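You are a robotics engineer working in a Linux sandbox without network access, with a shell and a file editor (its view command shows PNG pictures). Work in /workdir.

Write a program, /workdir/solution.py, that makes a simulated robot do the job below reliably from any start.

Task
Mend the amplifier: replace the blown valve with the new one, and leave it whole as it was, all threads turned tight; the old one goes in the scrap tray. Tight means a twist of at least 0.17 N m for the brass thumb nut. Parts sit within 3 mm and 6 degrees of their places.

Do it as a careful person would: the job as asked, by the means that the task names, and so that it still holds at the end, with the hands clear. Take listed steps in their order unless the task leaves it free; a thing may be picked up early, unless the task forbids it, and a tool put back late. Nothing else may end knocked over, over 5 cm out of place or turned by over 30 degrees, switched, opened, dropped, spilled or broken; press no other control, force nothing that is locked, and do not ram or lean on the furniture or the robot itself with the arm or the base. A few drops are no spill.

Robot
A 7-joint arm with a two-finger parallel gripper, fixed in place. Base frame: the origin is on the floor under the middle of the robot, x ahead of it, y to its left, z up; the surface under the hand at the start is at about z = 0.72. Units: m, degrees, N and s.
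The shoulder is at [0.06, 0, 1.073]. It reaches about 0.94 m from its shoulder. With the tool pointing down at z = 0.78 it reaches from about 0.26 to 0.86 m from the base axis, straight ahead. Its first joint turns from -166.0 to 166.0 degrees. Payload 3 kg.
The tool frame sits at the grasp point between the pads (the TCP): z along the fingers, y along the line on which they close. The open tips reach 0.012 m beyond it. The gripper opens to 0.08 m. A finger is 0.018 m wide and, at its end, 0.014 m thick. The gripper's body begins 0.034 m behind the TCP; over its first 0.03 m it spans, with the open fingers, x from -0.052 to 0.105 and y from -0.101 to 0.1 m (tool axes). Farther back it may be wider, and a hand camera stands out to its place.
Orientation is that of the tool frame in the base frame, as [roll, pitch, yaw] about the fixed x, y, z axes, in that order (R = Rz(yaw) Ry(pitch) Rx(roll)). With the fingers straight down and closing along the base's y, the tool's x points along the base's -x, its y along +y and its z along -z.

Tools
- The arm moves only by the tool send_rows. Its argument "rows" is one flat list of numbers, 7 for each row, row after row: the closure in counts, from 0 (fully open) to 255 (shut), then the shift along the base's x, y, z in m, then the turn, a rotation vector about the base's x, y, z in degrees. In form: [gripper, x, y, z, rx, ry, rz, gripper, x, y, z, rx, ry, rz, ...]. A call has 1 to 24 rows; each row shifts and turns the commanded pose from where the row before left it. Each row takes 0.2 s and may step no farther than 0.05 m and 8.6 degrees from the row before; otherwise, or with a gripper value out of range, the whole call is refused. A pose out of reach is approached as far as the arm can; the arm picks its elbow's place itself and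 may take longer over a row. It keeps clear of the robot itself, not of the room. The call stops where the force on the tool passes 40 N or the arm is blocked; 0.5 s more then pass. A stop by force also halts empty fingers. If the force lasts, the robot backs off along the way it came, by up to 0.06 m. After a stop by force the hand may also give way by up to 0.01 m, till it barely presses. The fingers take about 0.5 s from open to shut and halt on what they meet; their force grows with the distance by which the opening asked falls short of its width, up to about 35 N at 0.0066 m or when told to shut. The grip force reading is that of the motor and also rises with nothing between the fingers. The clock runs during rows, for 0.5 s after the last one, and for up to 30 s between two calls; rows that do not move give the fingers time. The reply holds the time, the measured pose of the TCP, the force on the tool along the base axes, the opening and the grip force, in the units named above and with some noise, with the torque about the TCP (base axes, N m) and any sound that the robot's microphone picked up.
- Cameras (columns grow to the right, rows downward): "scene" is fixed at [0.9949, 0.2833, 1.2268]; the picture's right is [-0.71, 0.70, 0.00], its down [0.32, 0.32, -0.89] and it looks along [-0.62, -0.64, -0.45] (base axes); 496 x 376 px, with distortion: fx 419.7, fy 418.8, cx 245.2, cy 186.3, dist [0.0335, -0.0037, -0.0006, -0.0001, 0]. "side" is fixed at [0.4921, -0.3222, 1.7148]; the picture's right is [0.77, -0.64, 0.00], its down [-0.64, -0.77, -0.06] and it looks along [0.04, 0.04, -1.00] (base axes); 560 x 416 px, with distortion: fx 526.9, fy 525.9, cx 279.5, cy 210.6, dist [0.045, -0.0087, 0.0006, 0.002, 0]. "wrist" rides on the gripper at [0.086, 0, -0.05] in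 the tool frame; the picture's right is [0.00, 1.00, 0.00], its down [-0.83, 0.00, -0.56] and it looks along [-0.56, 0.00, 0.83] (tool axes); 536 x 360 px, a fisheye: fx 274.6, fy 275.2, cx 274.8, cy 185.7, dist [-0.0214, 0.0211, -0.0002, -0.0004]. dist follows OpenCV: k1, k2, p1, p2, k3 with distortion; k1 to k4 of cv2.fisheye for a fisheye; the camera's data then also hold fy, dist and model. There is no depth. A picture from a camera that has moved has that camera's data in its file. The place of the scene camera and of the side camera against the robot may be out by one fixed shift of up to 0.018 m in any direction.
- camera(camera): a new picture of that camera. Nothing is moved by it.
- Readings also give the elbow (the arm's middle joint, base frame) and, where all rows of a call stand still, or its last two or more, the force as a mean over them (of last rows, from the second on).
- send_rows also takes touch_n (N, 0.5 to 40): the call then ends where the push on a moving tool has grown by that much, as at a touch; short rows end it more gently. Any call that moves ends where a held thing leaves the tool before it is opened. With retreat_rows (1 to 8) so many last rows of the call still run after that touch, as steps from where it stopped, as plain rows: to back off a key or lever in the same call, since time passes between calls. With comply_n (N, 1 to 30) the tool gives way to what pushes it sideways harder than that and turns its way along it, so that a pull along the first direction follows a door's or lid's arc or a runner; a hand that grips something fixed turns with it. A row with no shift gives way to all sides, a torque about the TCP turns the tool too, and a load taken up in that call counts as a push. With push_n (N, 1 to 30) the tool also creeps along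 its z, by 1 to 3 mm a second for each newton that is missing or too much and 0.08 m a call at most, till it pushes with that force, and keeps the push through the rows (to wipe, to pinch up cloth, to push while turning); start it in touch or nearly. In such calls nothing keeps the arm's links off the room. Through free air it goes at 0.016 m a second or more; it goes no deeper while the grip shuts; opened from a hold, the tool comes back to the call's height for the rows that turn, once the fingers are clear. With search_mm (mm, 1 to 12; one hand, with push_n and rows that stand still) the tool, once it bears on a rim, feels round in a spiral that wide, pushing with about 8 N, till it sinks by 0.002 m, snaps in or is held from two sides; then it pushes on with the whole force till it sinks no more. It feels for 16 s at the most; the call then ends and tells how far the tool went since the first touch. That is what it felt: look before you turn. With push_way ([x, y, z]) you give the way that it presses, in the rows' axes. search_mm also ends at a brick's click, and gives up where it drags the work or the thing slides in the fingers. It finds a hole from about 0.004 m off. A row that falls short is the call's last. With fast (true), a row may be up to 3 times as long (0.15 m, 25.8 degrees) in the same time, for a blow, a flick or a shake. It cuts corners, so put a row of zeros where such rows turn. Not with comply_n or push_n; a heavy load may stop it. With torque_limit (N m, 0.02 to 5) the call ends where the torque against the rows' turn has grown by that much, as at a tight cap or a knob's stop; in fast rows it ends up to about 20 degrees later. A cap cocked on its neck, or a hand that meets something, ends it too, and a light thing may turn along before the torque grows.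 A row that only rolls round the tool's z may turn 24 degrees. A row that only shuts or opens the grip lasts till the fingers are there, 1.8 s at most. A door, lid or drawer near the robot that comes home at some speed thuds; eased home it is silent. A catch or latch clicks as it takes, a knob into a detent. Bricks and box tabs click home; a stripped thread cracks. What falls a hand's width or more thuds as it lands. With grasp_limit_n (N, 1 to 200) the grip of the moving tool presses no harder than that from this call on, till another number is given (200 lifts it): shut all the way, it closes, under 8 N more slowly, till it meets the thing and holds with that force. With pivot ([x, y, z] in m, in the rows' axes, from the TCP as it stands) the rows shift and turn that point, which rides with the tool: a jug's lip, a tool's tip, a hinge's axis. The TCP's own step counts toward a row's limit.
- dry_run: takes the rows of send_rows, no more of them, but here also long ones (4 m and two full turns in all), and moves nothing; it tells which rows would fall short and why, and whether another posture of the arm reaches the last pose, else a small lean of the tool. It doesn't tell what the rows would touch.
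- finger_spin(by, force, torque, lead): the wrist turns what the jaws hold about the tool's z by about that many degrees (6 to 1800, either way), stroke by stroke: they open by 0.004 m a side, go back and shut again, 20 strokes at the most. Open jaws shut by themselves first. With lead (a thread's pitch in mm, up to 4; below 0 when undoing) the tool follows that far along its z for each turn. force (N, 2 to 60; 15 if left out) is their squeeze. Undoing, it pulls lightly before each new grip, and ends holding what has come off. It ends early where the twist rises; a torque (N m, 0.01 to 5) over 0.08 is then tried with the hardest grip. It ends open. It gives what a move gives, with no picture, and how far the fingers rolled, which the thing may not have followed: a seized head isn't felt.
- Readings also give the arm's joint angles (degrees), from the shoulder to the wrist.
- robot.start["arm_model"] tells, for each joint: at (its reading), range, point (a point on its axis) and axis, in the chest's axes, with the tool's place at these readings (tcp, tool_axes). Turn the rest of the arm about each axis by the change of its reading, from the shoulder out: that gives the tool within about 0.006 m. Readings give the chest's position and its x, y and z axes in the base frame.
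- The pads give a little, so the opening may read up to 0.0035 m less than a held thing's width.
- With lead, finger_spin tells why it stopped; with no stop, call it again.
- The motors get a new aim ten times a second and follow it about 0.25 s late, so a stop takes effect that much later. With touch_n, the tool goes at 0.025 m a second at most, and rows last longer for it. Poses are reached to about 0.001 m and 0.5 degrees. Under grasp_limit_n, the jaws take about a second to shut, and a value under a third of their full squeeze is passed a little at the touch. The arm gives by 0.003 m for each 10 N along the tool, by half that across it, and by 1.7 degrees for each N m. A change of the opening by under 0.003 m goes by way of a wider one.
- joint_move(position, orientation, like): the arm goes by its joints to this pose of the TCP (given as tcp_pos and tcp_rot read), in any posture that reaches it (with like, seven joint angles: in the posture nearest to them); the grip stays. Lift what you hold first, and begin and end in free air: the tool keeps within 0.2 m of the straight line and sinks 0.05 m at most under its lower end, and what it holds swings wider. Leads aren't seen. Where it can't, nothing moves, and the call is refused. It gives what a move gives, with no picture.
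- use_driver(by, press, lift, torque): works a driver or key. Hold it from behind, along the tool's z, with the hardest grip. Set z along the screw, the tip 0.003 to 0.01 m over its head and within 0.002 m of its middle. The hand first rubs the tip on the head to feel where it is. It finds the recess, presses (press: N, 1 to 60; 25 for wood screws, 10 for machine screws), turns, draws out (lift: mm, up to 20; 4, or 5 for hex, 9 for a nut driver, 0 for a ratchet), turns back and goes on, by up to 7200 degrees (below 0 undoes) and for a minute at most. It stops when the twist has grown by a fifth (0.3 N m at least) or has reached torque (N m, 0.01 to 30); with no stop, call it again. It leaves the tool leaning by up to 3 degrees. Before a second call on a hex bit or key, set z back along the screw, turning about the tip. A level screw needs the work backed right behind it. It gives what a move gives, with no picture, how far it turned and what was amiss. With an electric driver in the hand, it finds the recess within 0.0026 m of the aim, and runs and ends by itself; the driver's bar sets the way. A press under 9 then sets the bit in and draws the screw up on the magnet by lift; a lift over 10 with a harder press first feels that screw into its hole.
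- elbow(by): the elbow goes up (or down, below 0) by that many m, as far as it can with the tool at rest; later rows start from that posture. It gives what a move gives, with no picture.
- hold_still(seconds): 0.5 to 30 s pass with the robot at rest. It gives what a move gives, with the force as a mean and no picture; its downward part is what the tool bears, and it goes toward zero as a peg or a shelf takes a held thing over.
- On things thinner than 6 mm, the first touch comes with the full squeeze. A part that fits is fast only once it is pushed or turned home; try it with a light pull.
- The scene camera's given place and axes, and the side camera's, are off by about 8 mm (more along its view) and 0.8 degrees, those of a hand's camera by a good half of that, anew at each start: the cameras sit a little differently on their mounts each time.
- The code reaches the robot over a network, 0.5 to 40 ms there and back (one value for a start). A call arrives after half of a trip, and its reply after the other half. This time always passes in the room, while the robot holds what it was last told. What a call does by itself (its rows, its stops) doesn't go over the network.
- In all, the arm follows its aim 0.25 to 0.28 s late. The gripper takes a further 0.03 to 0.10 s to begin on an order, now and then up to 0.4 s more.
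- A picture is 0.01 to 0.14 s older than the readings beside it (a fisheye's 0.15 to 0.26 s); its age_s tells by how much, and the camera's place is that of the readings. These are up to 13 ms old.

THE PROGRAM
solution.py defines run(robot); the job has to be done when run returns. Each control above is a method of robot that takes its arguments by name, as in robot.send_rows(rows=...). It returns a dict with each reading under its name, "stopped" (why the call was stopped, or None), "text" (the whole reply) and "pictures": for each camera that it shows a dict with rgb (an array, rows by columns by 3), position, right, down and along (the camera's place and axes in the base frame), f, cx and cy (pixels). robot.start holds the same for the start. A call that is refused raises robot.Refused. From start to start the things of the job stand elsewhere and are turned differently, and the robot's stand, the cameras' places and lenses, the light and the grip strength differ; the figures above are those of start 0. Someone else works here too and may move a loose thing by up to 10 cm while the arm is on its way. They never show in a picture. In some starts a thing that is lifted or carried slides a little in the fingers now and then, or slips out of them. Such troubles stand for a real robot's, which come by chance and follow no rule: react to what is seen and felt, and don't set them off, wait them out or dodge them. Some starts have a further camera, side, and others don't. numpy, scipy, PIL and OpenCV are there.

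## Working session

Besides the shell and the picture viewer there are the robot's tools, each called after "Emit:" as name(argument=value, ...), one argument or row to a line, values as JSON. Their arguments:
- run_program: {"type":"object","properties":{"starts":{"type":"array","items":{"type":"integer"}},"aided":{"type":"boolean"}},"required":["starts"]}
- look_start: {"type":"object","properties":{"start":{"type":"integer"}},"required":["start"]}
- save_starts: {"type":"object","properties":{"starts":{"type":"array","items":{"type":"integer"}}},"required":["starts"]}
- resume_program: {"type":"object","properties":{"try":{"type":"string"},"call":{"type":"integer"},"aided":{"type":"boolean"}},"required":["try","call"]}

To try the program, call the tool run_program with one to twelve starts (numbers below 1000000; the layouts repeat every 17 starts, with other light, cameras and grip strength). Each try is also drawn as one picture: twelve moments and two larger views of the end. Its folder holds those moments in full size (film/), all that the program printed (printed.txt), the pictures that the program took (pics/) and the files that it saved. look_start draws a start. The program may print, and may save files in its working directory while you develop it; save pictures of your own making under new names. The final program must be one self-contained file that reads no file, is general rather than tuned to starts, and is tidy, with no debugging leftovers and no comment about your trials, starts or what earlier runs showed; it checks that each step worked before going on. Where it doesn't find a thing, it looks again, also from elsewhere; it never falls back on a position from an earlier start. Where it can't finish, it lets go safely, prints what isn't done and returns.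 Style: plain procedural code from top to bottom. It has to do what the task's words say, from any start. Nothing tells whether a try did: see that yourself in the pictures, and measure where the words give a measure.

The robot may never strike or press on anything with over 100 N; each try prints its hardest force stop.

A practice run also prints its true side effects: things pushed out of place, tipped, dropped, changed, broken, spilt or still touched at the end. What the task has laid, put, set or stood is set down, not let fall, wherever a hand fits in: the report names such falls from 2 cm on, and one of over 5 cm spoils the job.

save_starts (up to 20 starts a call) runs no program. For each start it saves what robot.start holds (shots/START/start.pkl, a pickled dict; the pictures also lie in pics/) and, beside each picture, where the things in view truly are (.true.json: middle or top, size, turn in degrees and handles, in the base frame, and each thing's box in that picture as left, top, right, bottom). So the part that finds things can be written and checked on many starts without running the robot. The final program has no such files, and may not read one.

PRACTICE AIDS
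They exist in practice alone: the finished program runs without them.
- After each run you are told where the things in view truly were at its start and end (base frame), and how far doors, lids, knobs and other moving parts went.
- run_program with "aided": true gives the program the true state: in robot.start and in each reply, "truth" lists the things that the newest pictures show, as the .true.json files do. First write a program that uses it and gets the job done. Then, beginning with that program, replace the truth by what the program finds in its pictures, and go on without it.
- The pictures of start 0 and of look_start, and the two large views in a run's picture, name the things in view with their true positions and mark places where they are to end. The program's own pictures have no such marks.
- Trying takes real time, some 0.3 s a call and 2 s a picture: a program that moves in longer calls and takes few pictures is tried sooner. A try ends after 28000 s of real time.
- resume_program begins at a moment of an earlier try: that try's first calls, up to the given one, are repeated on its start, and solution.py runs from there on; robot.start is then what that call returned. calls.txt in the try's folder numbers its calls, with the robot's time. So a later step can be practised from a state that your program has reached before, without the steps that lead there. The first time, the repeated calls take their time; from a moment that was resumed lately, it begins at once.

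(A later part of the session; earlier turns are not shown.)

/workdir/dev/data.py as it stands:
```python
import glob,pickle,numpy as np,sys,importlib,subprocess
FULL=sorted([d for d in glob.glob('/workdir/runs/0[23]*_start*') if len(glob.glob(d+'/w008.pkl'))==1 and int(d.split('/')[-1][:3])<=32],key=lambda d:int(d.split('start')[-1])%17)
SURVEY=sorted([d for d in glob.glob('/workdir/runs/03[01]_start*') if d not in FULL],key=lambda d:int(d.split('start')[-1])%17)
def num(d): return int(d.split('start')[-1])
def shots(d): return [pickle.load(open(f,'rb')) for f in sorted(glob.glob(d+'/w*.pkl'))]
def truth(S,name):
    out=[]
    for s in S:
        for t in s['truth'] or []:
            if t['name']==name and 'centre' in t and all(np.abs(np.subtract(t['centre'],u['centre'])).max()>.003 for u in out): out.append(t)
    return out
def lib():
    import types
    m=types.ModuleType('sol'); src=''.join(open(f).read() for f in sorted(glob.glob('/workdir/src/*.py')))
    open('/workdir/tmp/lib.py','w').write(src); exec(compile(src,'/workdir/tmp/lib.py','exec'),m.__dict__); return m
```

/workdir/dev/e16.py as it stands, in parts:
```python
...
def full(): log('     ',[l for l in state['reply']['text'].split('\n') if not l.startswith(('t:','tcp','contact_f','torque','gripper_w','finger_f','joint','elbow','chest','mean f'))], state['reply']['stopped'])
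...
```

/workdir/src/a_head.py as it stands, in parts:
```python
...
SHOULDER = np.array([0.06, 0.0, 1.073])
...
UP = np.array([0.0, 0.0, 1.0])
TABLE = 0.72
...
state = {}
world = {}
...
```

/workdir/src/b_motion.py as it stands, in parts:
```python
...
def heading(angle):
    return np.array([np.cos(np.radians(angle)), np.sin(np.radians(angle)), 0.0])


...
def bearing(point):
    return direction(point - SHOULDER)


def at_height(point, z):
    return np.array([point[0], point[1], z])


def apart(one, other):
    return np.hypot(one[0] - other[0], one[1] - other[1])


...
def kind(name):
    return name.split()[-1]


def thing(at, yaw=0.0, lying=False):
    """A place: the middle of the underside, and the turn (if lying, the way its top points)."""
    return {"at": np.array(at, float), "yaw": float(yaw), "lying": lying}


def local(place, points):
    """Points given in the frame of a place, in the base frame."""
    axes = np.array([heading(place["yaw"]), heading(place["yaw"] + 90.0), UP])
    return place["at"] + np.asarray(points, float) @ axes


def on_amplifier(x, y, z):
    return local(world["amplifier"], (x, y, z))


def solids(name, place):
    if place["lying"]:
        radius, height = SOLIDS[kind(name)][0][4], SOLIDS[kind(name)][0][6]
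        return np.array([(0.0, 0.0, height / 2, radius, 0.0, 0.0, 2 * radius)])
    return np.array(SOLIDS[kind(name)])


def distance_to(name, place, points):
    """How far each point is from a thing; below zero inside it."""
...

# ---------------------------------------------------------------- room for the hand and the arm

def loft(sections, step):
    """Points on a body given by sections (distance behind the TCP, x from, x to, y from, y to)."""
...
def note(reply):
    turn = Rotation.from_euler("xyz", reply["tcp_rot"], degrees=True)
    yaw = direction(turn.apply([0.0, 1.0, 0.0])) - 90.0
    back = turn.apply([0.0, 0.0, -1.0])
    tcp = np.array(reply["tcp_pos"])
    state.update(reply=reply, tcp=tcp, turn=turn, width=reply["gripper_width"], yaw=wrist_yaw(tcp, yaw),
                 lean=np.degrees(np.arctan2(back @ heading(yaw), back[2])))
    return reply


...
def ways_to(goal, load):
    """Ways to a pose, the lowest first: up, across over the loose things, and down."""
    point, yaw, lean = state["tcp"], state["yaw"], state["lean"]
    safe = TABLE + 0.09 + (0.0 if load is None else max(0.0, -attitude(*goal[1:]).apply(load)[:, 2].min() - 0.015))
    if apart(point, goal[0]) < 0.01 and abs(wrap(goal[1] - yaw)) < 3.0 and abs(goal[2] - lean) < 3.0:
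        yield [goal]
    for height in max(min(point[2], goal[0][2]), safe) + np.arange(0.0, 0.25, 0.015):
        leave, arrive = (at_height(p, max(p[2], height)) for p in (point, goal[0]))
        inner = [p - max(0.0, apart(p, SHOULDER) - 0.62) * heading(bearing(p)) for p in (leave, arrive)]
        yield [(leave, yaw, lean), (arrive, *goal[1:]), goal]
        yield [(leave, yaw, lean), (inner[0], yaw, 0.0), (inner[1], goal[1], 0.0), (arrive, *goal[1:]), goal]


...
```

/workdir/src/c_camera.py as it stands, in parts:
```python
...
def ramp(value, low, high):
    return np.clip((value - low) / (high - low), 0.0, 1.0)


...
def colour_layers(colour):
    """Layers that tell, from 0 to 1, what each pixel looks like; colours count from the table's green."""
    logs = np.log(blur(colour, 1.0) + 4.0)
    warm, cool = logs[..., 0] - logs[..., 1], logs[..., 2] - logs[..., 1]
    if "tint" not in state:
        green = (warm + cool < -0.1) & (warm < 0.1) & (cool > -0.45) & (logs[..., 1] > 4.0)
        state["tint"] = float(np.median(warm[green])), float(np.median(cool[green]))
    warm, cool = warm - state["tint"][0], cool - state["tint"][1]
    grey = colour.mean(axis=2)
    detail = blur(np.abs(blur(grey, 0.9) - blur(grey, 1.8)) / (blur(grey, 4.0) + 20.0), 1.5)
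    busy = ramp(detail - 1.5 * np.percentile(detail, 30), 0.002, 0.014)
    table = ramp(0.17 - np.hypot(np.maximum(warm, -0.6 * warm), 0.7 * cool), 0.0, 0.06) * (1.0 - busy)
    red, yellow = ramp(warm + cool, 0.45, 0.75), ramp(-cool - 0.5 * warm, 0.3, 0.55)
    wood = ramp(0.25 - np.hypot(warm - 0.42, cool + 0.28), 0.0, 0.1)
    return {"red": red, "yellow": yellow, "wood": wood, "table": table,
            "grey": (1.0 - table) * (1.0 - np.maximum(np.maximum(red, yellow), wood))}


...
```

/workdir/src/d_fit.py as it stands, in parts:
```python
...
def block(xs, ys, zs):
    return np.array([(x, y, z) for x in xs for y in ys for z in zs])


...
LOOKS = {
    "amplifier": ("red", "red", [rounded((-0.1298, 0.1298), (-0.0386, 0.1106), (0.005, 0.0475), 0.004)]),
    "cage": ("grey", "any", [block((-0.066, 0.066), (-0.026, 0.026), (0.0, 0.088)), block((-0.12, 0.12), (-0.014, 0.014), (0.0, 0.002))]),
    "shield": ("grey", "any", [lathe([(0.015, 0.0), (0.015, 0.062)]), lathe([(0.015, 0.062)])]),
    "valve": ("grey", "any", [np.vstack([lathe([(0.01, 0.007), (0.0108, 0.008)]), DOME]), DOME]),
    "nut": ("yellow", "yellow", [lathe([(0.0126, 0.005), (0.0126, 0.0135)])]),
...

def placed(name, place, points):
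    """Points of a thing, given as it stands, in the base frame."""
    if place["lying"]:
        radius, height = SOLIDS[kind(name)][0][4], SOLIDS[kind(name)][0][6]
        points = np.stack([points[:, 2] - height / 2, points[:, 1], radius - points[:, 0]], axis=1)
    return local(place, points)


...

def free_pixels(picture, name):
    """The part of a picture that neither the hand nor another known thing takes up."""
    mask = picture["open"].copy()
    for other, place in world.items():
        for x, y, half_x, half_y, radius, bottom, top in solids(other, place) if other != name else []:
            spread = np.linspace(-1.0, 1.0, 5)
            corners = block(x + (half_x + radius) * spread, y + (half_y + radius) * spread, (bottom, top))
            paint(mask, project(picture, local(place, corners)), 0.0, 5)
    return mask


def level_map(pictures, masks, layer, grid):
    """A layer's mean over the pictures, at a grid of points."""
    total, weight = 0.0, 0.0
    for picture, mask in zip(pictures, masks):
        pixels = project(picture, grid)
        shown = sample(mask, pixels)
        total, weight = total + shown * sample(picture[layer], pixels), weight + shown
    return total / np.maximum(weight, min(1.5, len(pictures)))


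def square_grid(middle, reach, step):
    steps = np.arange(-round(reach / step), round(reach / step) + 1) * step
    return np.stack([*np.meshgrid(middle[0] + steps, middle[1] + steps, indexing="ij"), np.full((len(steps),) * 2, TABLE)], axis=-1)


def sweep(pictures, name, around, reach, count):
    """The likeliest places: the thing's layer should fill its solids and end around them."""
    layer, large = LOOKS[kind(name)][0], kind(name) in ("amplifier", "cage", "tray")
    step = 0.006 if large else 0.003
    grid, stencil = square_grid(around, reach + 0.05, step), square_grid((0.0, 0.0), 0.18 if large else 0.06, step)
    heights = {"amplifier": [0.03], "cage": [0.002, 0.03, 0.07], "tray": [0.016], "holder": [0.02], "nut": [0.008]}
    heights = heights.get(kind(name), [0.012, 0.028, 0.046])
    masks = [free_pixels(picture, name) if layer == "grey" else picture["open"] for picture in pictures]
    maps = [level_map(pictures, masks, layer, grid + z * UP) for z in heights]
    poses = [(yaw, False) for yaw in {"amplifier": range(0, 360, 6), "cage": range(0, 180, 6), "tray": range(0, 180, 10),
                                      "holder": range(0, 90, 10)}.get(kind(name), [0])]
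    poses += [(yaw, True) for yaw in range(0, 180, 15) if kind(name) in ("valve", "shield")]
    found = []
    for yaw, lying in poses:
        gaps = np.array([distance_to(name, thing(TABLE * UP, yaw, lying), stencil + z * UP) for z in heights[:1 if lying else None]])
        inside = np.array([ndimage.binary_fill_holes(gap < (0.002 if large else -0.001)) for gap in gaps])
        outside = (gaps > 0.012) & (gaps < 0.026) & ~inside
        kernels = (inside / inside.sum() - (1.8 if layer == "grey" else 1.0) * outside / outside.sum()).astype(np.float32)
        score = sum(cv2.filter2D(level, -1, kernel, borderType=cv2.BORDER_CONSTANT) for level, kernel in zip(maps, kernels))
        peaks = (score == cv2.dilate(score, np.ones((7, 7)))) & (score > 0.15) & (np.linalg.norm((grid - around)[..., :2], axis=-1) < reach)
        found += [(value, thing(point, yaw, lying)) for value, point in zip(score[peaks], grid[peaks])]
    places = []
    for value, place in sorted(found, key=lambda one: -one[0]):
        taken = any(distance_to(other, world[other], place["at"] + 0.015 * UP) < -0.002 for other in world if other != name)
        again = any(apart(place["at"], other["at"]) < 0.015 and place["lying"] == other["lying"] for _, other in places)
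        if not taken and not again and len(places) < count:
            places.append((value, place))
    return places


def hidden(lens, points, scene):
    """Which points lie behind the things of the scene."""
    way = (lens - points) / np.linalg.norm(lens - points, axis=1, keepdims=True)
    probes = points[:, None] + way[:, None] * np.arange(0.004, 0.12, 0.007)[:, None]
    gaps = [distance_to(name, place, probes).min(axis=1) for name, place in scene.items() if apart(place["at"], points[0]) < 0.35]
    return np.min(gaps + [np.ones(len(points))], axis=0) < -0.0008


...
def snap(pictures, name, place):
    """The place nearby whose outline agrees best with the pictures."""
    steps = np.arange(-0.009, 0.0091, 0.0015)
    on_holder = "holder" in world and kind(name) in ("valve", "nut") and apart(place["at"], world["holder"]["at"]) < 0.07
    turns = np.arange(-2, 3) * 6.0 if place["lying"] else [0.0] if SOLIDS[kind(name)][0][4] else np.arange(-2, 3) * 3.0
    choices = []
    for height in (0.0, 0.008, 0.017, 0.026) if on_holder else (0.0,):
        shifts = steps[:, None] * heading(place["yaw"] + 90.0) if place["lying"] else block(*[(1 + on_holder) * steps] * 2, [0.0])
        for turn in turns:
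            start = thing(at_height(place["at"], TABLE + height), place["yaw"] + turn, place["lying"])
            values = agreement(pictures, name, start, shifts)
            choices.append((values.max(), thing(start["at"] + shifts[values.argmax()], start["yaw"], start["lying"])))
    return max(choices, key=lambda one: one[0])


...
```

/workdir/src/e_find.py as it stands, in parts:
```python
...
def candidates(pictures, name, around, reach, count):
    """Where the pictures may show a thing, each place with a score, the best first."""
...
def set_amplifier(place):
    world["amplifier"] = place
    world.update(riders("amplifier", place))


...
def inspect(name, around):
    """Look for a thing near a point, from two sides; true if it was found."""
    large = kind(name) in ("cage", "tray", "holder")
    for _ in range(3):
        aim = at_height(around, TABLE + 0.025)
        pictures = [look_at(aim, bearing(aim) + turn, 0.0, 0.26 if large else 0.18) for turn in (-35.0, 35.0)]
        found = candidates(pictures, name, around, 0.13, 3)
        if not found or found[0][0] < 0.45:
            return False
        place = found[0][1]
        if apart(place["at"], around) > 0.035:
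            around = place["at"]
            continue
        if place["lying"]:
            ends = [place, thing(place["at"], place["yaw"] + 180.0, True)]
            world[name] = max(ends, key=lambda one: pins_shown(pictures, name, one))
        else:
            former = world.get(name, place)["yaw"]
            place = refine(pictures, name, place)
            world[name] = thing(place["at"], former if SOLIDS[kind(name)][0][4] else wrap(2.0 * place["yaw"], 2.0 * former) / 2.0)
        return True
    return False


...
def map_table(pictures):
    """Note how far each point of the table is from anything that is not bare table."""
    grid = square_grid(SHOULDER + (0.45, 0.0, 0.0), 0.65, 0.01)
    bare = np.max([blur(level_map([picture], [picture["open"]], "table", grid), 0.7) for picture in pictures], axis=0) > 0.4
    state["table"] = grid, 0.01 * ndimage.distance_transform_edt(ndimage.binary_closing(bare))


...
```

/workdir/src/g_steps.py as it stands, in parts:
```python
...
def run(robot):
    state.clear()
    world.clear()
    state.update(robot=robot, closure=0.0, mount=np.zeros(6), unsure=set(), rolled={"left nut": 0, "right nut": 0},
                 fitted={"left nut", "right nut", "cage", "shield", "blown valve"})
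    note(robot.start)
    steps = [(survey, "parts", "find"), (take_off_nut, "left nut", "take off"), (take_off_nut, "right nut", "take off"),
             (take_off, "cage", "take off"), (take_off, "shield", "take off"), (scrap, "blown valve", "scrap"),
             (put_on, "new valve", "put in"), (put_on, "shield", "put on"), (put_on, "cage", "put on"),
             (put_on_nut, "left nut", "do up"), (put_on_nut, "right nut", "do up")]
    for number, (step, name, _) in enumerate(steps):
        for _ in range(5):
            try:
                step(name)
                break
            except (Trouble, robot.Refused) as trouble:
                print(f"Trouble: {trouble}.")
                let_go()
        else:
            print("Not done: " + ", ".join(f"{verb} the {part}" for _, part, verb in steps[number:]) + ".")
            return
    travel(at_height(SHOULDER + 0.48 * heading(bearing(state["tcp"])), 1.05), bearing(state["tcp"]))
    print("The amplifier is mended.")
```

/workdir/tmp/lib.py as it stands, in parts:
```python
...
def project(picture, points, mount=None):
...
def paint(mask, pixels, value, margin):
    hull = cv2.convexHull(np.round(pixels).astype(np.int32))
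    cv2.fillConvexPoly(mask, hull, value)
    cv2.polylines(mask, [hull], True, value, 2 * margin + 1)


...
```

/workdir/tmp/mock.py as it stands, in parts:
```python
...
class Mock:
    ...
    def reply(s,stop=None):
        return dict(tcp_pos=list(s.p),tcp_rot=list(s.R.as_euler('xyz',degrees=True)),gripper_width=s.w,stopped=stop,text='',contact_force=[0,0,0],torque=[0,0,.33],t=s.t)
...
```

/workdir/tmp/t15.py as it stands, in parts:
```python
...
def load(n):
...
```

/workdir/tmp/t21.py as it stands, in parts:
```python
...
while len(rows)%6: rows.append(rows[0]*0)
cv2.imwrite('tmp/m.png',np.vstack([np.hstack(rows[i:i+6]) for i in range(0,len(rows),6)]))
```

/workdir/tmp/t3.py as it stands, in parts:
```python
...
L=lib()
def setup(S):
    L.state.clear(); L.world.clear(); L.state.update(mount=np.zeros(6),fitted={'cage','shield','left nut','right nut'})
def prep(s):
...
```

```bash
cd /workdir; cp -r src tmp/src_034; python3 - <<'E'
import re
def sub(f,a,b):
    s=open('src/'+f).read(); assert s.count(a)==1,(f,a,s.count(a)); open('src/'+f,'w').write(s.replace(a,b))
# geometry
sub('a_head.py','''def on_amplifier(x, y, z):''','''def within(place, points):
    """Points given in the base frame, in the frame of a place."""
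    axes = np.array([heading(place["yaw"]), heading(place["yaw"] + 90.0), UP])
    return (np.asarray(points) - place["at"]) @ axes.T


def on_amplifier(x, y, z):''')
sub('a_head.py','''    axes = np.array([heading(place["yaw"]), heading(place["yaw"] + 90.0), UP])
    inner = (np.asarray(points) - place["at"]) @ axes.T
    x, y, z''','''    inner = within(place, points)
    x, y, z''')
s=open('src/a_head.py').read()
s+='''

def support(name, points):
    """The height at which a thing would rest over each point: on the table, or on the flat top of another."""
    height = np.full(np.shape(points)[:-1], TABLE)
    for other, place in world.items():
        inner = within(place, points)
        for x, y, half_x, half_y, _, _, top in solids(other, place) if other != name else []:
            over = (np.abs(inner[..., 0] - x) < half_x) & (np.abs(inner[..., 1] - y) < half_y) & (min(half_x, half_y) > 0.012)
            height = np.where(over, np.maximum(height, place["at"][2] + top), height)
    return height
'''
open('src/a_head.py','w').write(s)
# sounds
sub('b_motion.py','''                 lean=np.degrees(np.arctan2(back @ heading(yaw), back[2])))
''','''                 lean=np.degrees(np.arctan2(back @ heading(yaw), back[2])),
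                 snapped=state.get("snapped") or "heard: snap" in reply["text"])
''')
sub('b_motion.py','''    for height in max(min(point[2], goal[0][2]), safe) + np.arange(0.0, 0.25, 0.015):
        leave, arrive = (at_height(p, max(p[2], height)) for p in (point, goal[0]))
        inner = [p - max(0.0, apart(p, SHOULDER) - 0.62) * heading(bearing(p)) for p in (leave, arrive)]
        yield [(leave, yaw, lean), (arrive, *goal[1:]), goal]
        yield [(leave, yaw, lean), (inner[0], yaw, 0.0), (inner[1], goal[1], 0.0), (arrive, *goal[1:]), goal]
''','''    for eased in (0.0, 8.0, 16.0):
        first, last = (min(0.0, one + eased) if one < 0.0 else one for one in (lean, goal[2]))
        for height in max(min(point[2], goal[0][2]), safe) + np.arange(0.0, 0.25, 0.015):
            leave, arrive = (at_height(p, max(p[2], height)) for p in (point, goal[0]))
            inner = [p - max(0.0, apart(p, SHOULDER) - 0.62) * heading(bearing(p)) for p in (leave, arrive)]
            yield [(leave, yaw, first), (arrive, goal[1], last), goal]
            yield [(leave, yaw, first), (inner[0], yaw, 0.0), (inner[1], goal[1], 0.0), (arrive, goal[1], last), goal]
''')
# masks and sweep
a=open('src/d_fit.py').read(); i=a.index('def free_pixels'); j=a.index('def level_map'); k=a.index('def sweep'); l=a.index('def hidden')
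a=a[:i]+'''def free_pixels(picture, name):
    """The part of a picture that neither the hand nor a known thing takes up that could pass for this one."""
    mask, layer = picture["open"].copy(), LOOKS[kind(name)][0]
    for other, place in world.items():
        alike = LOOKS[kind(other)][0] == layer or (layer == "grey" and name not in state["fallen"])
        blocks = solids(other, place) if alike else solids(other, place)[1:] if (layer, other) == ("grey", "amplifier") else []
        for x, y, half_x, half_y, radius, bottom, top in blocks if other != name else []:
            spread = np.linspace(-1.0, 1.0, 5)
            corners = block(x + (half_x + radius) * spread, y + (half_y + radius) * spread, (bottom, top))
            paint(mask, project(picture, local(place, corners)), 0.0, 5)
    return mask


'''+a[j:k]+'''def on_table(point):
    return "rim" not in state or cv2.pointPolygonTest(state["rim"], (float(point[0]), float(point[1])), True) > 0.015


def sweep_level(pictures, masks, name, grid, step):
    """Scored places on a level grid: the thing's layer should fill its solids and end around them."""
    layer = LOOKS[kind(name)][0]
    stencil = square_grid((0.0, 0.0), 0.18 if kind(name) in LARGE else 0.06, step)
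    poses = [(yaw, False) for yaw in range(0, *TURNS.get(kind(name), (1, 1)))]
    poses += [(yaw, True) for yaw in range(0, 180, 15) if kind(name) in ("valve", "shield")]
    maps = {z: level_map(pictures, masks, layer, grid + z * UP) for z in SLICES[kind(name)] + [0.012] * poses[-1][1]}
    found = []
    for yaw, lying in poses:
        heights = [0.012] if lying else SLICES[kind(name)]
        gaps = np.array([distance_to(name, thing(TABLE * UP, yaw, lying), stencil + z * UP) for z in heights])
        inside = np.array([ndimage.binary_fill_holes(gap < (0.002 if kind(name) in LARGE else -0.001)) for gap in gaps])
        outside = (gaps > 0.012) & (gaps < 0.026) & ~inside
        kernels = (inside / inside.sum() - (1.8 if layer == "grey" else 1.0) * outside / outside.sum()).astype(np.float32)
        score = sum(cv2.filter2D(maps[z], -1, kernel, borderType=cv2.BORDER_CONSTANT) for z, kernel in zip(heights, kernels))
        peaks = (score == cv2.dilate(score, np.ones((7, 7)))) & (score > 0.15)
        found += [(value, thing(point, yaw, lying)) for value, point in zip(score[peaks], grid[peaks])]
    return found


def sweep(pictures, name, around, reach, count):
    """The likeliest places of a thing on the table; one that has fallen may also rest on another."""
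    step = 0.006 if kind(name) in LARGE else 0.003
    grid, masks = square_grid(around, reach + 0.05, step), [free_pixels(picture, name) for picture in pictures]
    found = []
    for level in np.unique(support(name, grid)) if name in state["fallen"] else [TABLE]:
        found += sweep_level(pictures, masks, name, grid + (level - TABLE) * UP, step)
    places = []
    for value, place in sorted(found, key=lambda one: -one[0]):
        at = place["at"]
        if len(places) == count or apart(at, around) > reach or not (kind(name) in ("amplifier", "tray") or on_table(at)):
            continue
        taken = any(distance_to(other, world[other], at + 0.015 * UP) < -0.002 for other in world if other != name)
        again = any(np.linalg.norm(at - other["at"]) < 0.015 and place["lying"] == other["lying"] for _, other in places)
        if not taken and not again and at[2] < support(name, at) + 0.003:
            places.append((value, place))
    return places


'''+a[l:]
open('src/d_fit.py','w').write(a)
sub('d_fit.py','''

def placed(name''','''LARGE = ("amplifier", "cage", "tray")

# The heights at which a standing thing is sought, and the range and step of the turns that are tried.
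SLICES = {"amplifier": [0.03], "cage": [0.002, 0.03, 0.07], "tray": [0.016], "holder": [0.02], "nut": [0.008],
          "valve": [0.012, 0.028, 0.046], "shield": [0.05, 0.06]}
TURNS = {"amplifier": (360, 6), "cage": (180, 6), "tray": (180, 10), "holder": (90, 10)}


def placed(name''')
sub('d_fit.py','''    for height in (0.0, 0.008, 0.017, 0.026) if on_holder else (0.0,):''','''    for height in TABLE + np.array([0.0, 0.008, 0.017, 0.026]) if on_holder else [place["at"][2]]:''')
sub('d_fit.py','''at_height(place["at"], TABLE + height)''','''at_height(place["at"], height)''')
sub('e_find.py','''        aim = at_height(around, TABLE + 0.025)''','''        aim = at_height(around, around[2] + 0.025)''')
sub('e_find.py','''    state["table"] = grid, 0.01 * ndimage.distance_transform_edt(ndimage.binary_closing(bare))
''','''    room = 0.01 * ndimage.distance_transform_edt(ndimage.binary_closing(bare))
    labels = ndimage.label(room > 0.015)[0]
    top = grid[labels == 1 + np.bincount(labels[labels > 0] - 1).argmax()]
    state.update(table=(grid, room), rim=cv2.convexHull(top[:, :2].astype(np.float32)))
''')
sub('g_steps.py','''unsure=set(), rolled''','''unsure=set(), fallen=set(), rolled''')
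E
cat tmp/t14.py | head -40
```

```text
import sys; sys.path.insert(0,'tmp')
from t8 import *
maps=[]
for d in FULL:
    S=shots(d); setup(S); L.state['fitted'].add('blown valve'); prep(S[1]); P=[prep(s) for s in S]; t0=time.time(); T=amp_truth(S)
    mid=L.SHOULDER+.6*L.heading(L.bearing(S[1]['p']))
    c=L.candidates(P[:3],'amplifier',mid,.35,6); line='%d amp %.2f %.2f'%(num(d),c[0][0],c[1][0])
    L.set_amplifier(c[0][1]); L.set_amplifier(L.refine(P[:6],'amplifier',c[0][1],(12,8,5,3,2,1.5),True)); L.map_table(P[:6])
    for n in ('tray','holder','new valve'):
        c=L.candidates(P[:6],n,T['at'],.5,3); line+=' %s %.2f'%(n[0],c[0][0]); L.world[n]=c[0][1]
    t=truth(S,'new valve')[0]; c=L.candidates(P[6:8],'new valve',np.array(t['centre']),.13,3)
    line+=' close '+' '.join('%.2f%s/%.0f'%(v,'L'*p['lying'],1000*L.apart(p['at'],t['centre'])) for v,p in c); L.world['new valve']=c[0][1]
    if c[0][1]['lying']: line+=' pins %s'%[(round(L.pins_shown(P[6:8],'new valve',L.thing(c[0][1]['at'],c[0][1]['yaw']+f,True)),2),round(c[0][1]['yaw']+f-t['yaw'])%360) for f in (0,180)]
    ay=L.world['amplifier']['yaw']
    for n in ():
        p,lean,span,yaw=L.nut_room(n); line+=' | %d [%d..%d] %d'%(lean,L.wrap(span[0]-ay,90),L.wrap(span[-1]-ay,90),L.wrap(yaw-ay,90))
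    print(line,'%.0fs'%(time.time()-t0))
    pickle.dump((dict(L.world),L.state['table'],L.state['mount']),open('tmp/world%d.pkl'%num(d),'wb'))Traceback (most recent call last):
  File "<stdin>", line 5, in <module>
  File "<stdin>", line 3, in sub
AssertionError: ('a_head.py', 'def on_amplifier(x, y, z):', 0)
```

```bash
cd /workdir; cat > tmp/ed.py <<'E'
def sub(f,a,b):
    s=open('/workdir/src/'+f).read(); assert s.count(a)==1,(f,a,s.count(a)); open('/workdir/src/'+f,'w').write(s.replace(a,b))
def redef(f,name,text):
    """replace one top-level function"""
    import re
    s=open('/workdir/src/'+f).read(); i=s.index('\ndef %s('%name)+1; m=re.search(r'\n\n\n(?=\S)',s[i:]); j=i+m.start()+1 if m else len(s)
    open('/workdir/src/'+f,'w').write(s[:i]+text.strip('\n')+'\n'+s[j:])
E
python3 - <<'E'
import sys; sys.path.insert(0,'tmp')
from ed import *
sub('b_motion.py','''def on_amplifier(x, y, z):''','''def within(place, points):
    """Points given in the base frame, in the frame of a place."""
    axes = np.array([heading(place["yaw"]), heading(place["yaw"] + 90.0), UP])
    return (np.asarray(points) - place["at"]) @ axes.T


def on_amplifier(x, y, z):''')
sub('b_motion.py','''    axes = np.array([heading(place["yaw"]), heading(place["yaw"] + 90.0), UP])
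    inner = (np.asarray(points) - place["at"]) @ axes.T
    x, y, z''','''    inner = within(place, points)
    x, y, z''')
sub('b_motion.py','''

# ---------------------------------------------------------------- room for the hand''','''

def support(name, points):
    """The height at which a thing would rest over each point: on the table, or on the flat top of another."""
    height = np.full(np.shape(points)[:-1], TABLE)
    for other, place in world.items():
        inner = within(place, points)
        for x, y, half_x, half_y, _, _, top in solids(other, place) if other != name else []:
            over = (np.abs(inner[..., 0] - x) < half_x) & (np.abs(inner[..., 1] - y) < half_y) & (min(half_x, half_y) > 0.012)
            height = np.where(over, np.maximum(height, place["at"][2] + top), height)
    return height


# ---------------------------------------------------------------- room for the hand''')
sub('b_motion.py','''                 lean=np.degrees(np.arctan2(back @ heading(yaw), back[2])))
''','''                 lean=np.degrees(np.arctan2(back @ heading(yaw), back[2])),
                 snapped=state.get("snapped") or "heard: snap" in reply["text"])
''')
sub('b_motion.py','''    for height in max(min(point[2], goal[0][2]), safe) + np.arange(0.0, 0.25, 0.015):
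        leave, arrive = (at_height(p, max(p[2], height)) for p in (point, goal[0]))
        inner = [p - max(0.0, apart(p, SHOULDER) - 0.62) * heading(bearing(p)) for p in (leave, arrive)]
        yield [(leave, yaw, lean), (arrive, *goal[1:]), goal]
        yield [(leave, yaw, lean), (inner[0], yaw, 0.0), (inner[1], goal[1], 0.0), (arrive, *goal[1:]), goal]
''','''    for eased in (0.0, 8.0, 16.0):
        first, last = (min(0.0, one + eased) if one < 0.0 else one for one in (lean, goal[2]))
        for height in max(min(point[2], goal[0][2]), safe) + np.arange(0.0, 0.25, 0.015):
            leave, arrive = (at_height(p, max(p[2], height)) for p in (point, goal[0]))
            inner = [p - max(0.0, apart(p, SHOULDER) - 0.62) * heading(bearing(p)) for p in (leave, arrive)]
            yield [(leave, yaw, first), (arrive, goal[1], last), goal]
            yield [(leave, yaw, first), (inner[0], yaw, 0.0), (inner[1], goal[1], 0.0), (arrive, goal[1], last), goal]
''')
redef('d_fit.py','free_pixels','''
def free_pixels(picture, name):
    """The part of a picture that neither the hand nor a known thing takes up that could pass for this one."""
    mask, layer = picture["open"].copy(), LOOKS[kind(name)][0]
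    for other, place in world.items():
        alike = LOOKS[kind(other)][0] == layer or (layer == "grey" and name not in state["fallen"])
        blocks = solids(other, place) if alike else solids(other, place)[1:] if (layer, other) == ("grey", "amplifier") else []
        for x, y, half_x, half_y, radius, bottom, top in blocks if other != name else []:
            spread = np.linspace(-1.0, 1.0, 5)
            corners = block(x + (half_x + radius) * spread, y + (half_y + radius) * spread, (bottom, top))
            paint(mask, project(picture, local(place, corners)), 0.0, 5)
    return mask
''')
redef('d_fit.py','sweep','''
def on_table(point):
    return "rim" not in state or cv2.pointPolygonTest(state["rim"], (float(point[0]), float(point[1])), True) > 0.015


def sweep_level(pictures, masks, name, grid, step):
    """Scored places on a level grid: the thing's layer should fill its solids and end around them."""
    layer = LOOKS[kind(name)][0]
    stencil = square_grid((0.0, 0.0), 0.18 if kind(name) in LARGE else 0.06, step)
    poses = [(yaw, False) for yaw in range(0, *TURNS.get(kind(name), (1, 1)))]
    poses += [(yaw, True) for yaw in range(0, 180, 15) if kind(name) in ("valve", "shield")]
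    maps = {z: level_map(pictures, masks, layer, grid + z * UP) for z in SLICES[kind(name)] + [0.012] * poses[-1][1]}
    found = []
    for yaw, lying in poses:
        heights = [0.012] if lying else SLICES[kind(name)]
        gaps = np.array([distance_to(name, thing(TABLE * UP, yaw, lying), stencil + z * UP) for z in heights])
        inside = np.array([ndimage.binary_fill_holes(gap < (0.002 if kind(name) in LARGE else -0.001)) for gap in gaps])
        outside = (gaps > 0.012) & (gaps < 0.026) & ~inside
        kernels = (inside / inside.sum() - (1.8 if layer == "grey" else 1.0) * outside / outside.sum()).astype(np.float32)
        score = sum(cv2.filter2D(maps[z], -1, kernel, borderType=cv2.BORDER_CONSTANT) for z, kernel in zip(heights, kernels))
        peaks = (score == cv2.dilate(score, np.ones((7, 7)))) & (score > 0.15)
        found += [(value, thing(point, yaw, lying)) for value, point in zip(score[peaks], grid[peaks])]
    return found


def sweep(pictures, name, around, reach, count):
    """The likeliest places of a thing on the table; one that has fallen may also rest on another."""
    step = 0.006 if kind(name) in LARGE else 0.003
    grid, masks = square_grid(around, reach + 0.05, step), [free_pixels(picture, name) for picture in pictures]
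    found = []
    for level in np.unique(support(name, grid)) if name in state["fallen"] else [TABLE]:
        found += sweep_level(pictures, masks, name, grid + (level - TABLE) * UP, step)
    places = []
    for value, place in sorted(found, key=lambda one: -one[0]):
        at = place["at"]
        if len(places) == count or apart(at, around) > reach or not (kind(name) in ("amplifier", "tray") or on_table(at)):
            continue
        taken = any(distance_to(other, world[other], at + 0.015 * UP) < -0.002 for other in world if other != name)
        again = any(np.linalg.norm(at - other["at"]) < 0.015 and place["lying"] == other["lying"] for _, other in places)
        if not taken and not again and at[2] < support(name, at) + 0.003:
            places.append((value, place))
    return places
''')
sub('d_fit.py','''

def placed(name''','''LARGE = ("amplifier", "cage", "tray")

# The heights at which a standing thing is sought, and the range and step of the turns that are tried.
SLICES = {"amplifier": [0.03], "cage": [0.002, 0.03, 0.07], "tray": [0.016], "holder": [0.02], "nut": [0.008],
          "valve": [0.012, 0.028, 0.046], "shield": [0.05, 0.06]}
TURNS = {"amplifier": (360, 6), "cage": (180, 6), "tray": (180, 10), "holder": (90, 10)}


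def placed(name''')
sub('d_fit.py','''    for height in (0.0, 0.008, 0.017, 0.026) if on_holder else (0.0,):''','''    for height in TABLE + np.array([0.0, 0.008, 0.017, 0.026]) if on_holder else [place["at"][2]]:''')
sub('d_fit.py','''at_height(place["at"], TABLE + height)''','''at_height(place["at"], height)''')
sub('e_find.py','''        aim = at_height(around, TABLE + 0.025)''','''        aim = around + 0.025 * UP''')
sub('e_find.py','''    state["table"] = grid, 0.01 * ndimage.distance_transform_edt(ndimage.binary_closing(bare))
''','''    room = 0.01 * ndimage.distance_transform_edt(ndimage.binary_closing(bare))
    labels = ndimage.label(room > 0.015)[0]
    top = grid[labels == 1 + np.bincount(labels[labels > 0] - 1).argmax()]
    state.update(table=(grid, room), rim=cv2.convexHull(top[:, :2].astype(np.float32)))
''')
sub('g_steps.py','''unsure=set(), rolled''','''unsure=set(), fallen=set(), rolled''')
E
sed -i "s/fitted={'cage','shield','left nut','right nut'})/fallen=set(),unsure=set(),fitted={'cage','shield','left nut','right nut'})/" tmp/t3.py
cat > tmp/t22.py <<'E'
# survey replay on logged runs: survey pictures -> rim margin of the true valve, candidates
import sys; sys.path.insert(0,'tmp')
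from t3 import *
from multiprocessing import Pool
def one(d):
    S=shots(d); setup(S); L.state['fitted'].add('blown valve')
    if 'tag' in S[0] and 'extra' in S[0]:
        idx=[i for i,s in enumerate(S) if 'find_amplifier' in s['tag'] and s['tag'].startswith('survey')]; nxt=S[idx[-1]+1]; prep(S[0]); idx=idx[-6:]
        L.state['mount']=nxt['mount']; L.set_amplifier(nxt['world']['amplifier'])
    else:
        idx=range(6); prep(S[1]); w,_,L.state['mount']=pickle.load(open('tmp/world%d.pkl'%num(d),'rb')); L.set_amplifier(w['amplifier'])
    P=[prep(S[i]) for i in idx]; L.map_table(P); t=truth(S,'new valve')[0]
    line='%2d(%2d) rim %.3f'%(num(d),num(d)%17,cv2.pointPolygonTest(L.state['rim'],tuple(t['centre'][:2]),True))
    for n in ('tray','holder','new valve'):
        c=L.candidates(P,n,L.world['amplifier']['at'],.5,3); L.world[n]=c[0][1] if c else L.thing((0,0,0))
    return line+' '+' '.join('%.2f%s/%.0f'%(v,'L'*p['lying'],1000*L.apart(p['at'],t['centre'])) for v,p in c)
if __name__=='__main__':
    cv2.setNumThreads(1)
    with Pool(4) as p: print('\n'.join(p.map(one,FULL+sorted(glob.glob('runs/03[45]_*')))))
E
nproc; time python3 tmp/t22.py
```

```text
2
34( 0) rim 0.196 0.83/2 0.82L/14 0.19L/441
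18( 1) rim 0.170 0.68/0 0.51L/10 0.26L/29
19( 2) rim 0.095 0.78L/13 0.76/1
37( 3) rim 0.014 0.85/0 0.45L/101 0.44L/85
21( 4) rim 0.134 0.56/2 0.32L/414 0.29/411
39( 5) rim 0.017 0.71/1 0.42L/521 0.39L/459
23( 6) rim 0.215 0.76/1 0.57L/9 0.39L/361
41( 7) rim 0.251 0.86L/0 0.41/20 0.27/440
42( 8) rim 0.219 0.74/0 0.57L/13 0.27L/263
43( 9) rim 0.178 0.88/1 0.43L/1 0.26L/75
44(10) rim -0.038 0.30L/553 0.26/466 0.12L/569
28(11) rim 0.168 0.87/1 0.56L/229 0.54L/14
46(12) rim 0.030 0.84/2 0.67L/13 0.15L/790
47(13) rim 0.015 0.34L/370 0.29/375 0.03L/387
48(14) rim -0.102 0.43L/418 0.25/413 0.24/174
32(15) rim 0.196 0.82L/3 0.39L/360 0.38L/367
33(16) rim 0.132 0.73/3 0.57L/12 0.32L/355
 0( 0) rim 0.204 0.91/0 0.69L/11 0.37/108
22( 5) rim 0.017 0.80/1 0.35L/459 0.24/450
28(11) rim 0.168 0.93/1 0.59L/13 0.49L/229
32(15) rim 0.196 0.80L/1 0.49L/362 0.32/355
28(11) rim 0.168 0.95/1 0.62L/13 0.49L/231
49(15) rim 0.196 0.79L/4 0.40L/359 0.33L/371
50(16) rim 0.127 0.79/1 0.63L/14 0.27L/12
51( 0) rim 0.204 0.85/2 0.68L/10 0.50L/649
52( 1) rim 0.170 0.74/1 0.54L/13 0.17L/34
53( 2) rim 0.095 0.81/1 0.76L/11 0.17L/28
54( 3) rim 0.014 0.51L/80 0.37L/98 0.26L/468
55( 4) rim 0.134 0.44L/334 0.26/413 0.24/312
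56( 5) rim 0.017 0.72/1
57( 6) rim 0.215 0.70/2 0.49L/10 0.18L/650
58( 7) rim 0.256 0.77L/0 0.40/12 0.15L/12
59( 8) rim 0.206 0.76/0 0.56L/12 0.37L/542
real	0m18.691s
user	0m33.807s
sys	0m2.650s
```

```bash
cd /workdir; cat > tmp/t23.py <<'E'
import sys; sys.path.insert(0,'tmp')
from t22 import *
ims=[]
for d in [x for x in FULL if num(x) in (37,44,47,48)]+['runs/035_start54','runs/035_start55']:
    one(d); grid,room=L.state['table']; im=cv2.cvtColor((np.clip(room/.03,0,1)*200).astype(np.uint8),cv2.COLOR_GRAY2BGR); im=cv2.resize(im,None,fx=3,fy=3,interpolation=0)
    px=lambda p:(int((p[1]-grid[0,0,1])*300),int((p[0]-grid[0,0,0])*300))
    cv2.polylines(im,[np.array([px(p[0]) for p in L.state['rim']])],True,(0,255,255),1)
    t=truth(shots(d),'new valve')[0]; cv2.circle(im,px(t['centre']),4,(0,0,255),1); cv2.circle(im,px(L.world['amplifier']['at']),6,(255,0,0),2);cv2.circle(im,px(L.world['holder']['at']),9,(0,160,255),1)
    cv2.putText(im,str(num(d)),(3,14),0,0.5,(0,255,255),1); ims.append(im)
cv2.imwrite('tmp/m.png',np.vstack([np.hstack(ims[:3]),np.hstack(ims[3:])]))
E
python3 tmp/t23.py
```

```text
(no output)
```

View /workdir/tmp/m.png

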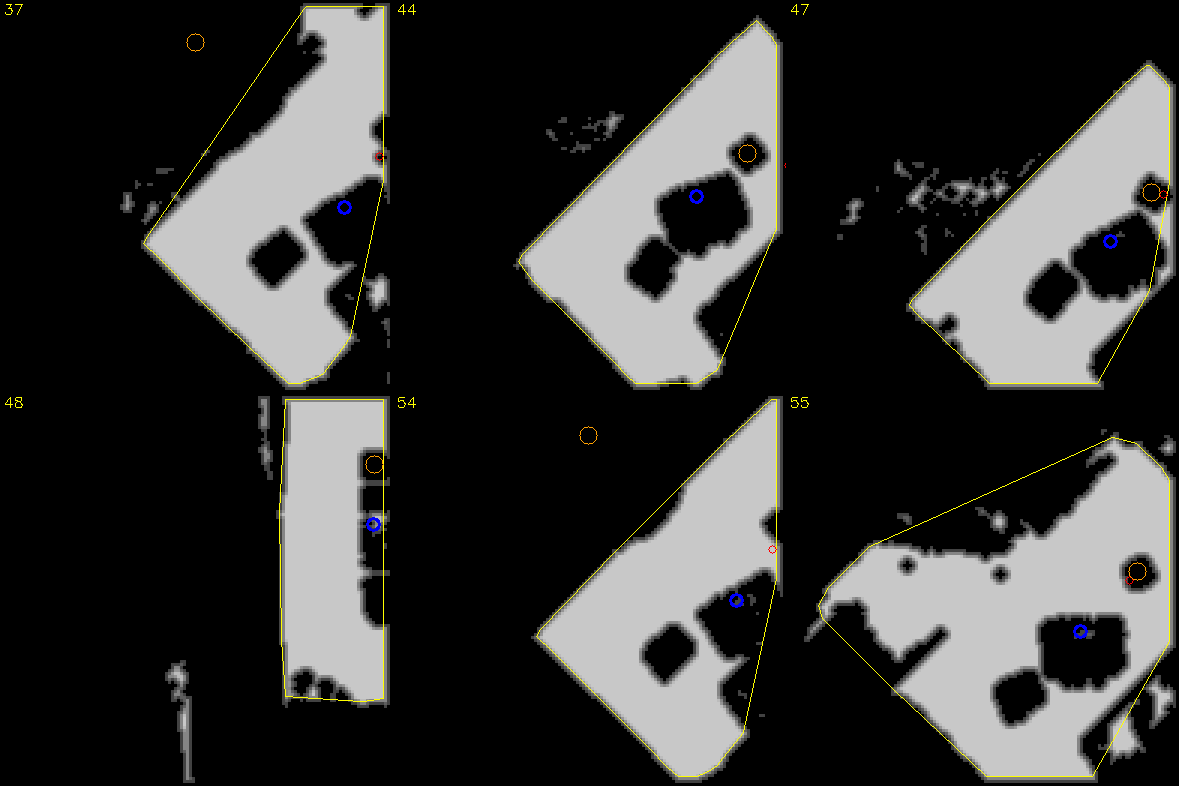

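```bash
cd /workdir; python3 - <<'E'
import sys; sys.path.insert(0,'tmp')
from ed import *
sub('c_camera.py','''float(np.median(warm[green])), float(np.median(cool[green]))''','''[float(np.median(one[green])) for one in (warm, cool, logs[..., 1])]''')
sub('c_camera.py','''"wood": wood, "table": table,''','''"wood": wood, "table": table * ramp(logs[..., 1] - state["tint"][2], -0.55, -0.35),''')
sub('e_find.py','''square_grid(SHOULDER + (0.45, 0.0, 0.0), 0.65, 0.01)''','''square_grid(world["amplifier"]["at"], 0.65, 0.01)''')
E
cat > tmp/t23.py <<'E'
import sys; sys.path.insert(0,'tmp')
from t22 import *
ims=[]
for d in FULL+sorted(glob.glob('runs/03[45]_*')):
    print(one(d)[:60],np.round(L.state['tint'],2)); grid,room=L.state['table']; im=cv2.cvtColor((np.clip(room/.03,0,1)*200).astype(np.uint8),cv2.COLOR_GRAY2BGR)
    px=lambda p:(int((p[1]-grid[0,0,1])*100),int((p[0]-grid[0,0,0])*100))
    cv2.polylines(im,[np.array([px(p[0]) for p in L.state['rim']])],True,(0,255,255),1)
    t=truth(shots(d),'new valve')[0]; cv2.circle(im,px(t['centre']),2,(0,0,255),1)
    cv2.putText(im,str(num(d)),(3,14),0,0.4,(0,255,255),1); ims.append(im)
while len(ims)%9: ims.append(ims[0]*0)
cv2.imwrite('tmp/m.png',np.vstack([np.hstack(ims[i:i+9]) for i in range(0,len(ims),9)]))
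E
python3 tmp/t23.py | awk '{print $0}' | cut -c1-90 | egrep "^(34|37|44|47|48|54|55|21|39)"
```

```text
34( 0) rim 0.205 0.83/2 0.82L/14 0.13L/730 [-0.14 -0.16  4.7 ]
37( 3) rim 0.242 0.89/0 0.61L/13 0.30L/204 [-0.08 -0.16  4.94]
21( 4) rim 0.287 0.56/2 0.32L/414 0.29/411 [-0.07 -0.14  4.89]
39( 5) rim 0.216 0.71/1 0.55L/10 0.18L/36 [-0.07 -0.24  4.69]
44(10) rim 0.160 0.77/1 0.56L/20 0.30L/37 [-0.03 -0.23  4.54]
47(13) rim 0.232 0.60/2 0.29/375 0.25L/30 [-0.08 -0.16  4.47]
48(14) rim 0.146 0.78/2 0.63L/16 0.17L/31 [-0.11 -0.19  4.56]
54( 3) rim 0.240 0.82/1 0.52L/15 0.29L/217 [-0.12 -0.19  4.71]
55( 4) rim 0.289 0.29L/419 0.28L/422 0.26/413 [-0.08 -0.22  4.99]
```

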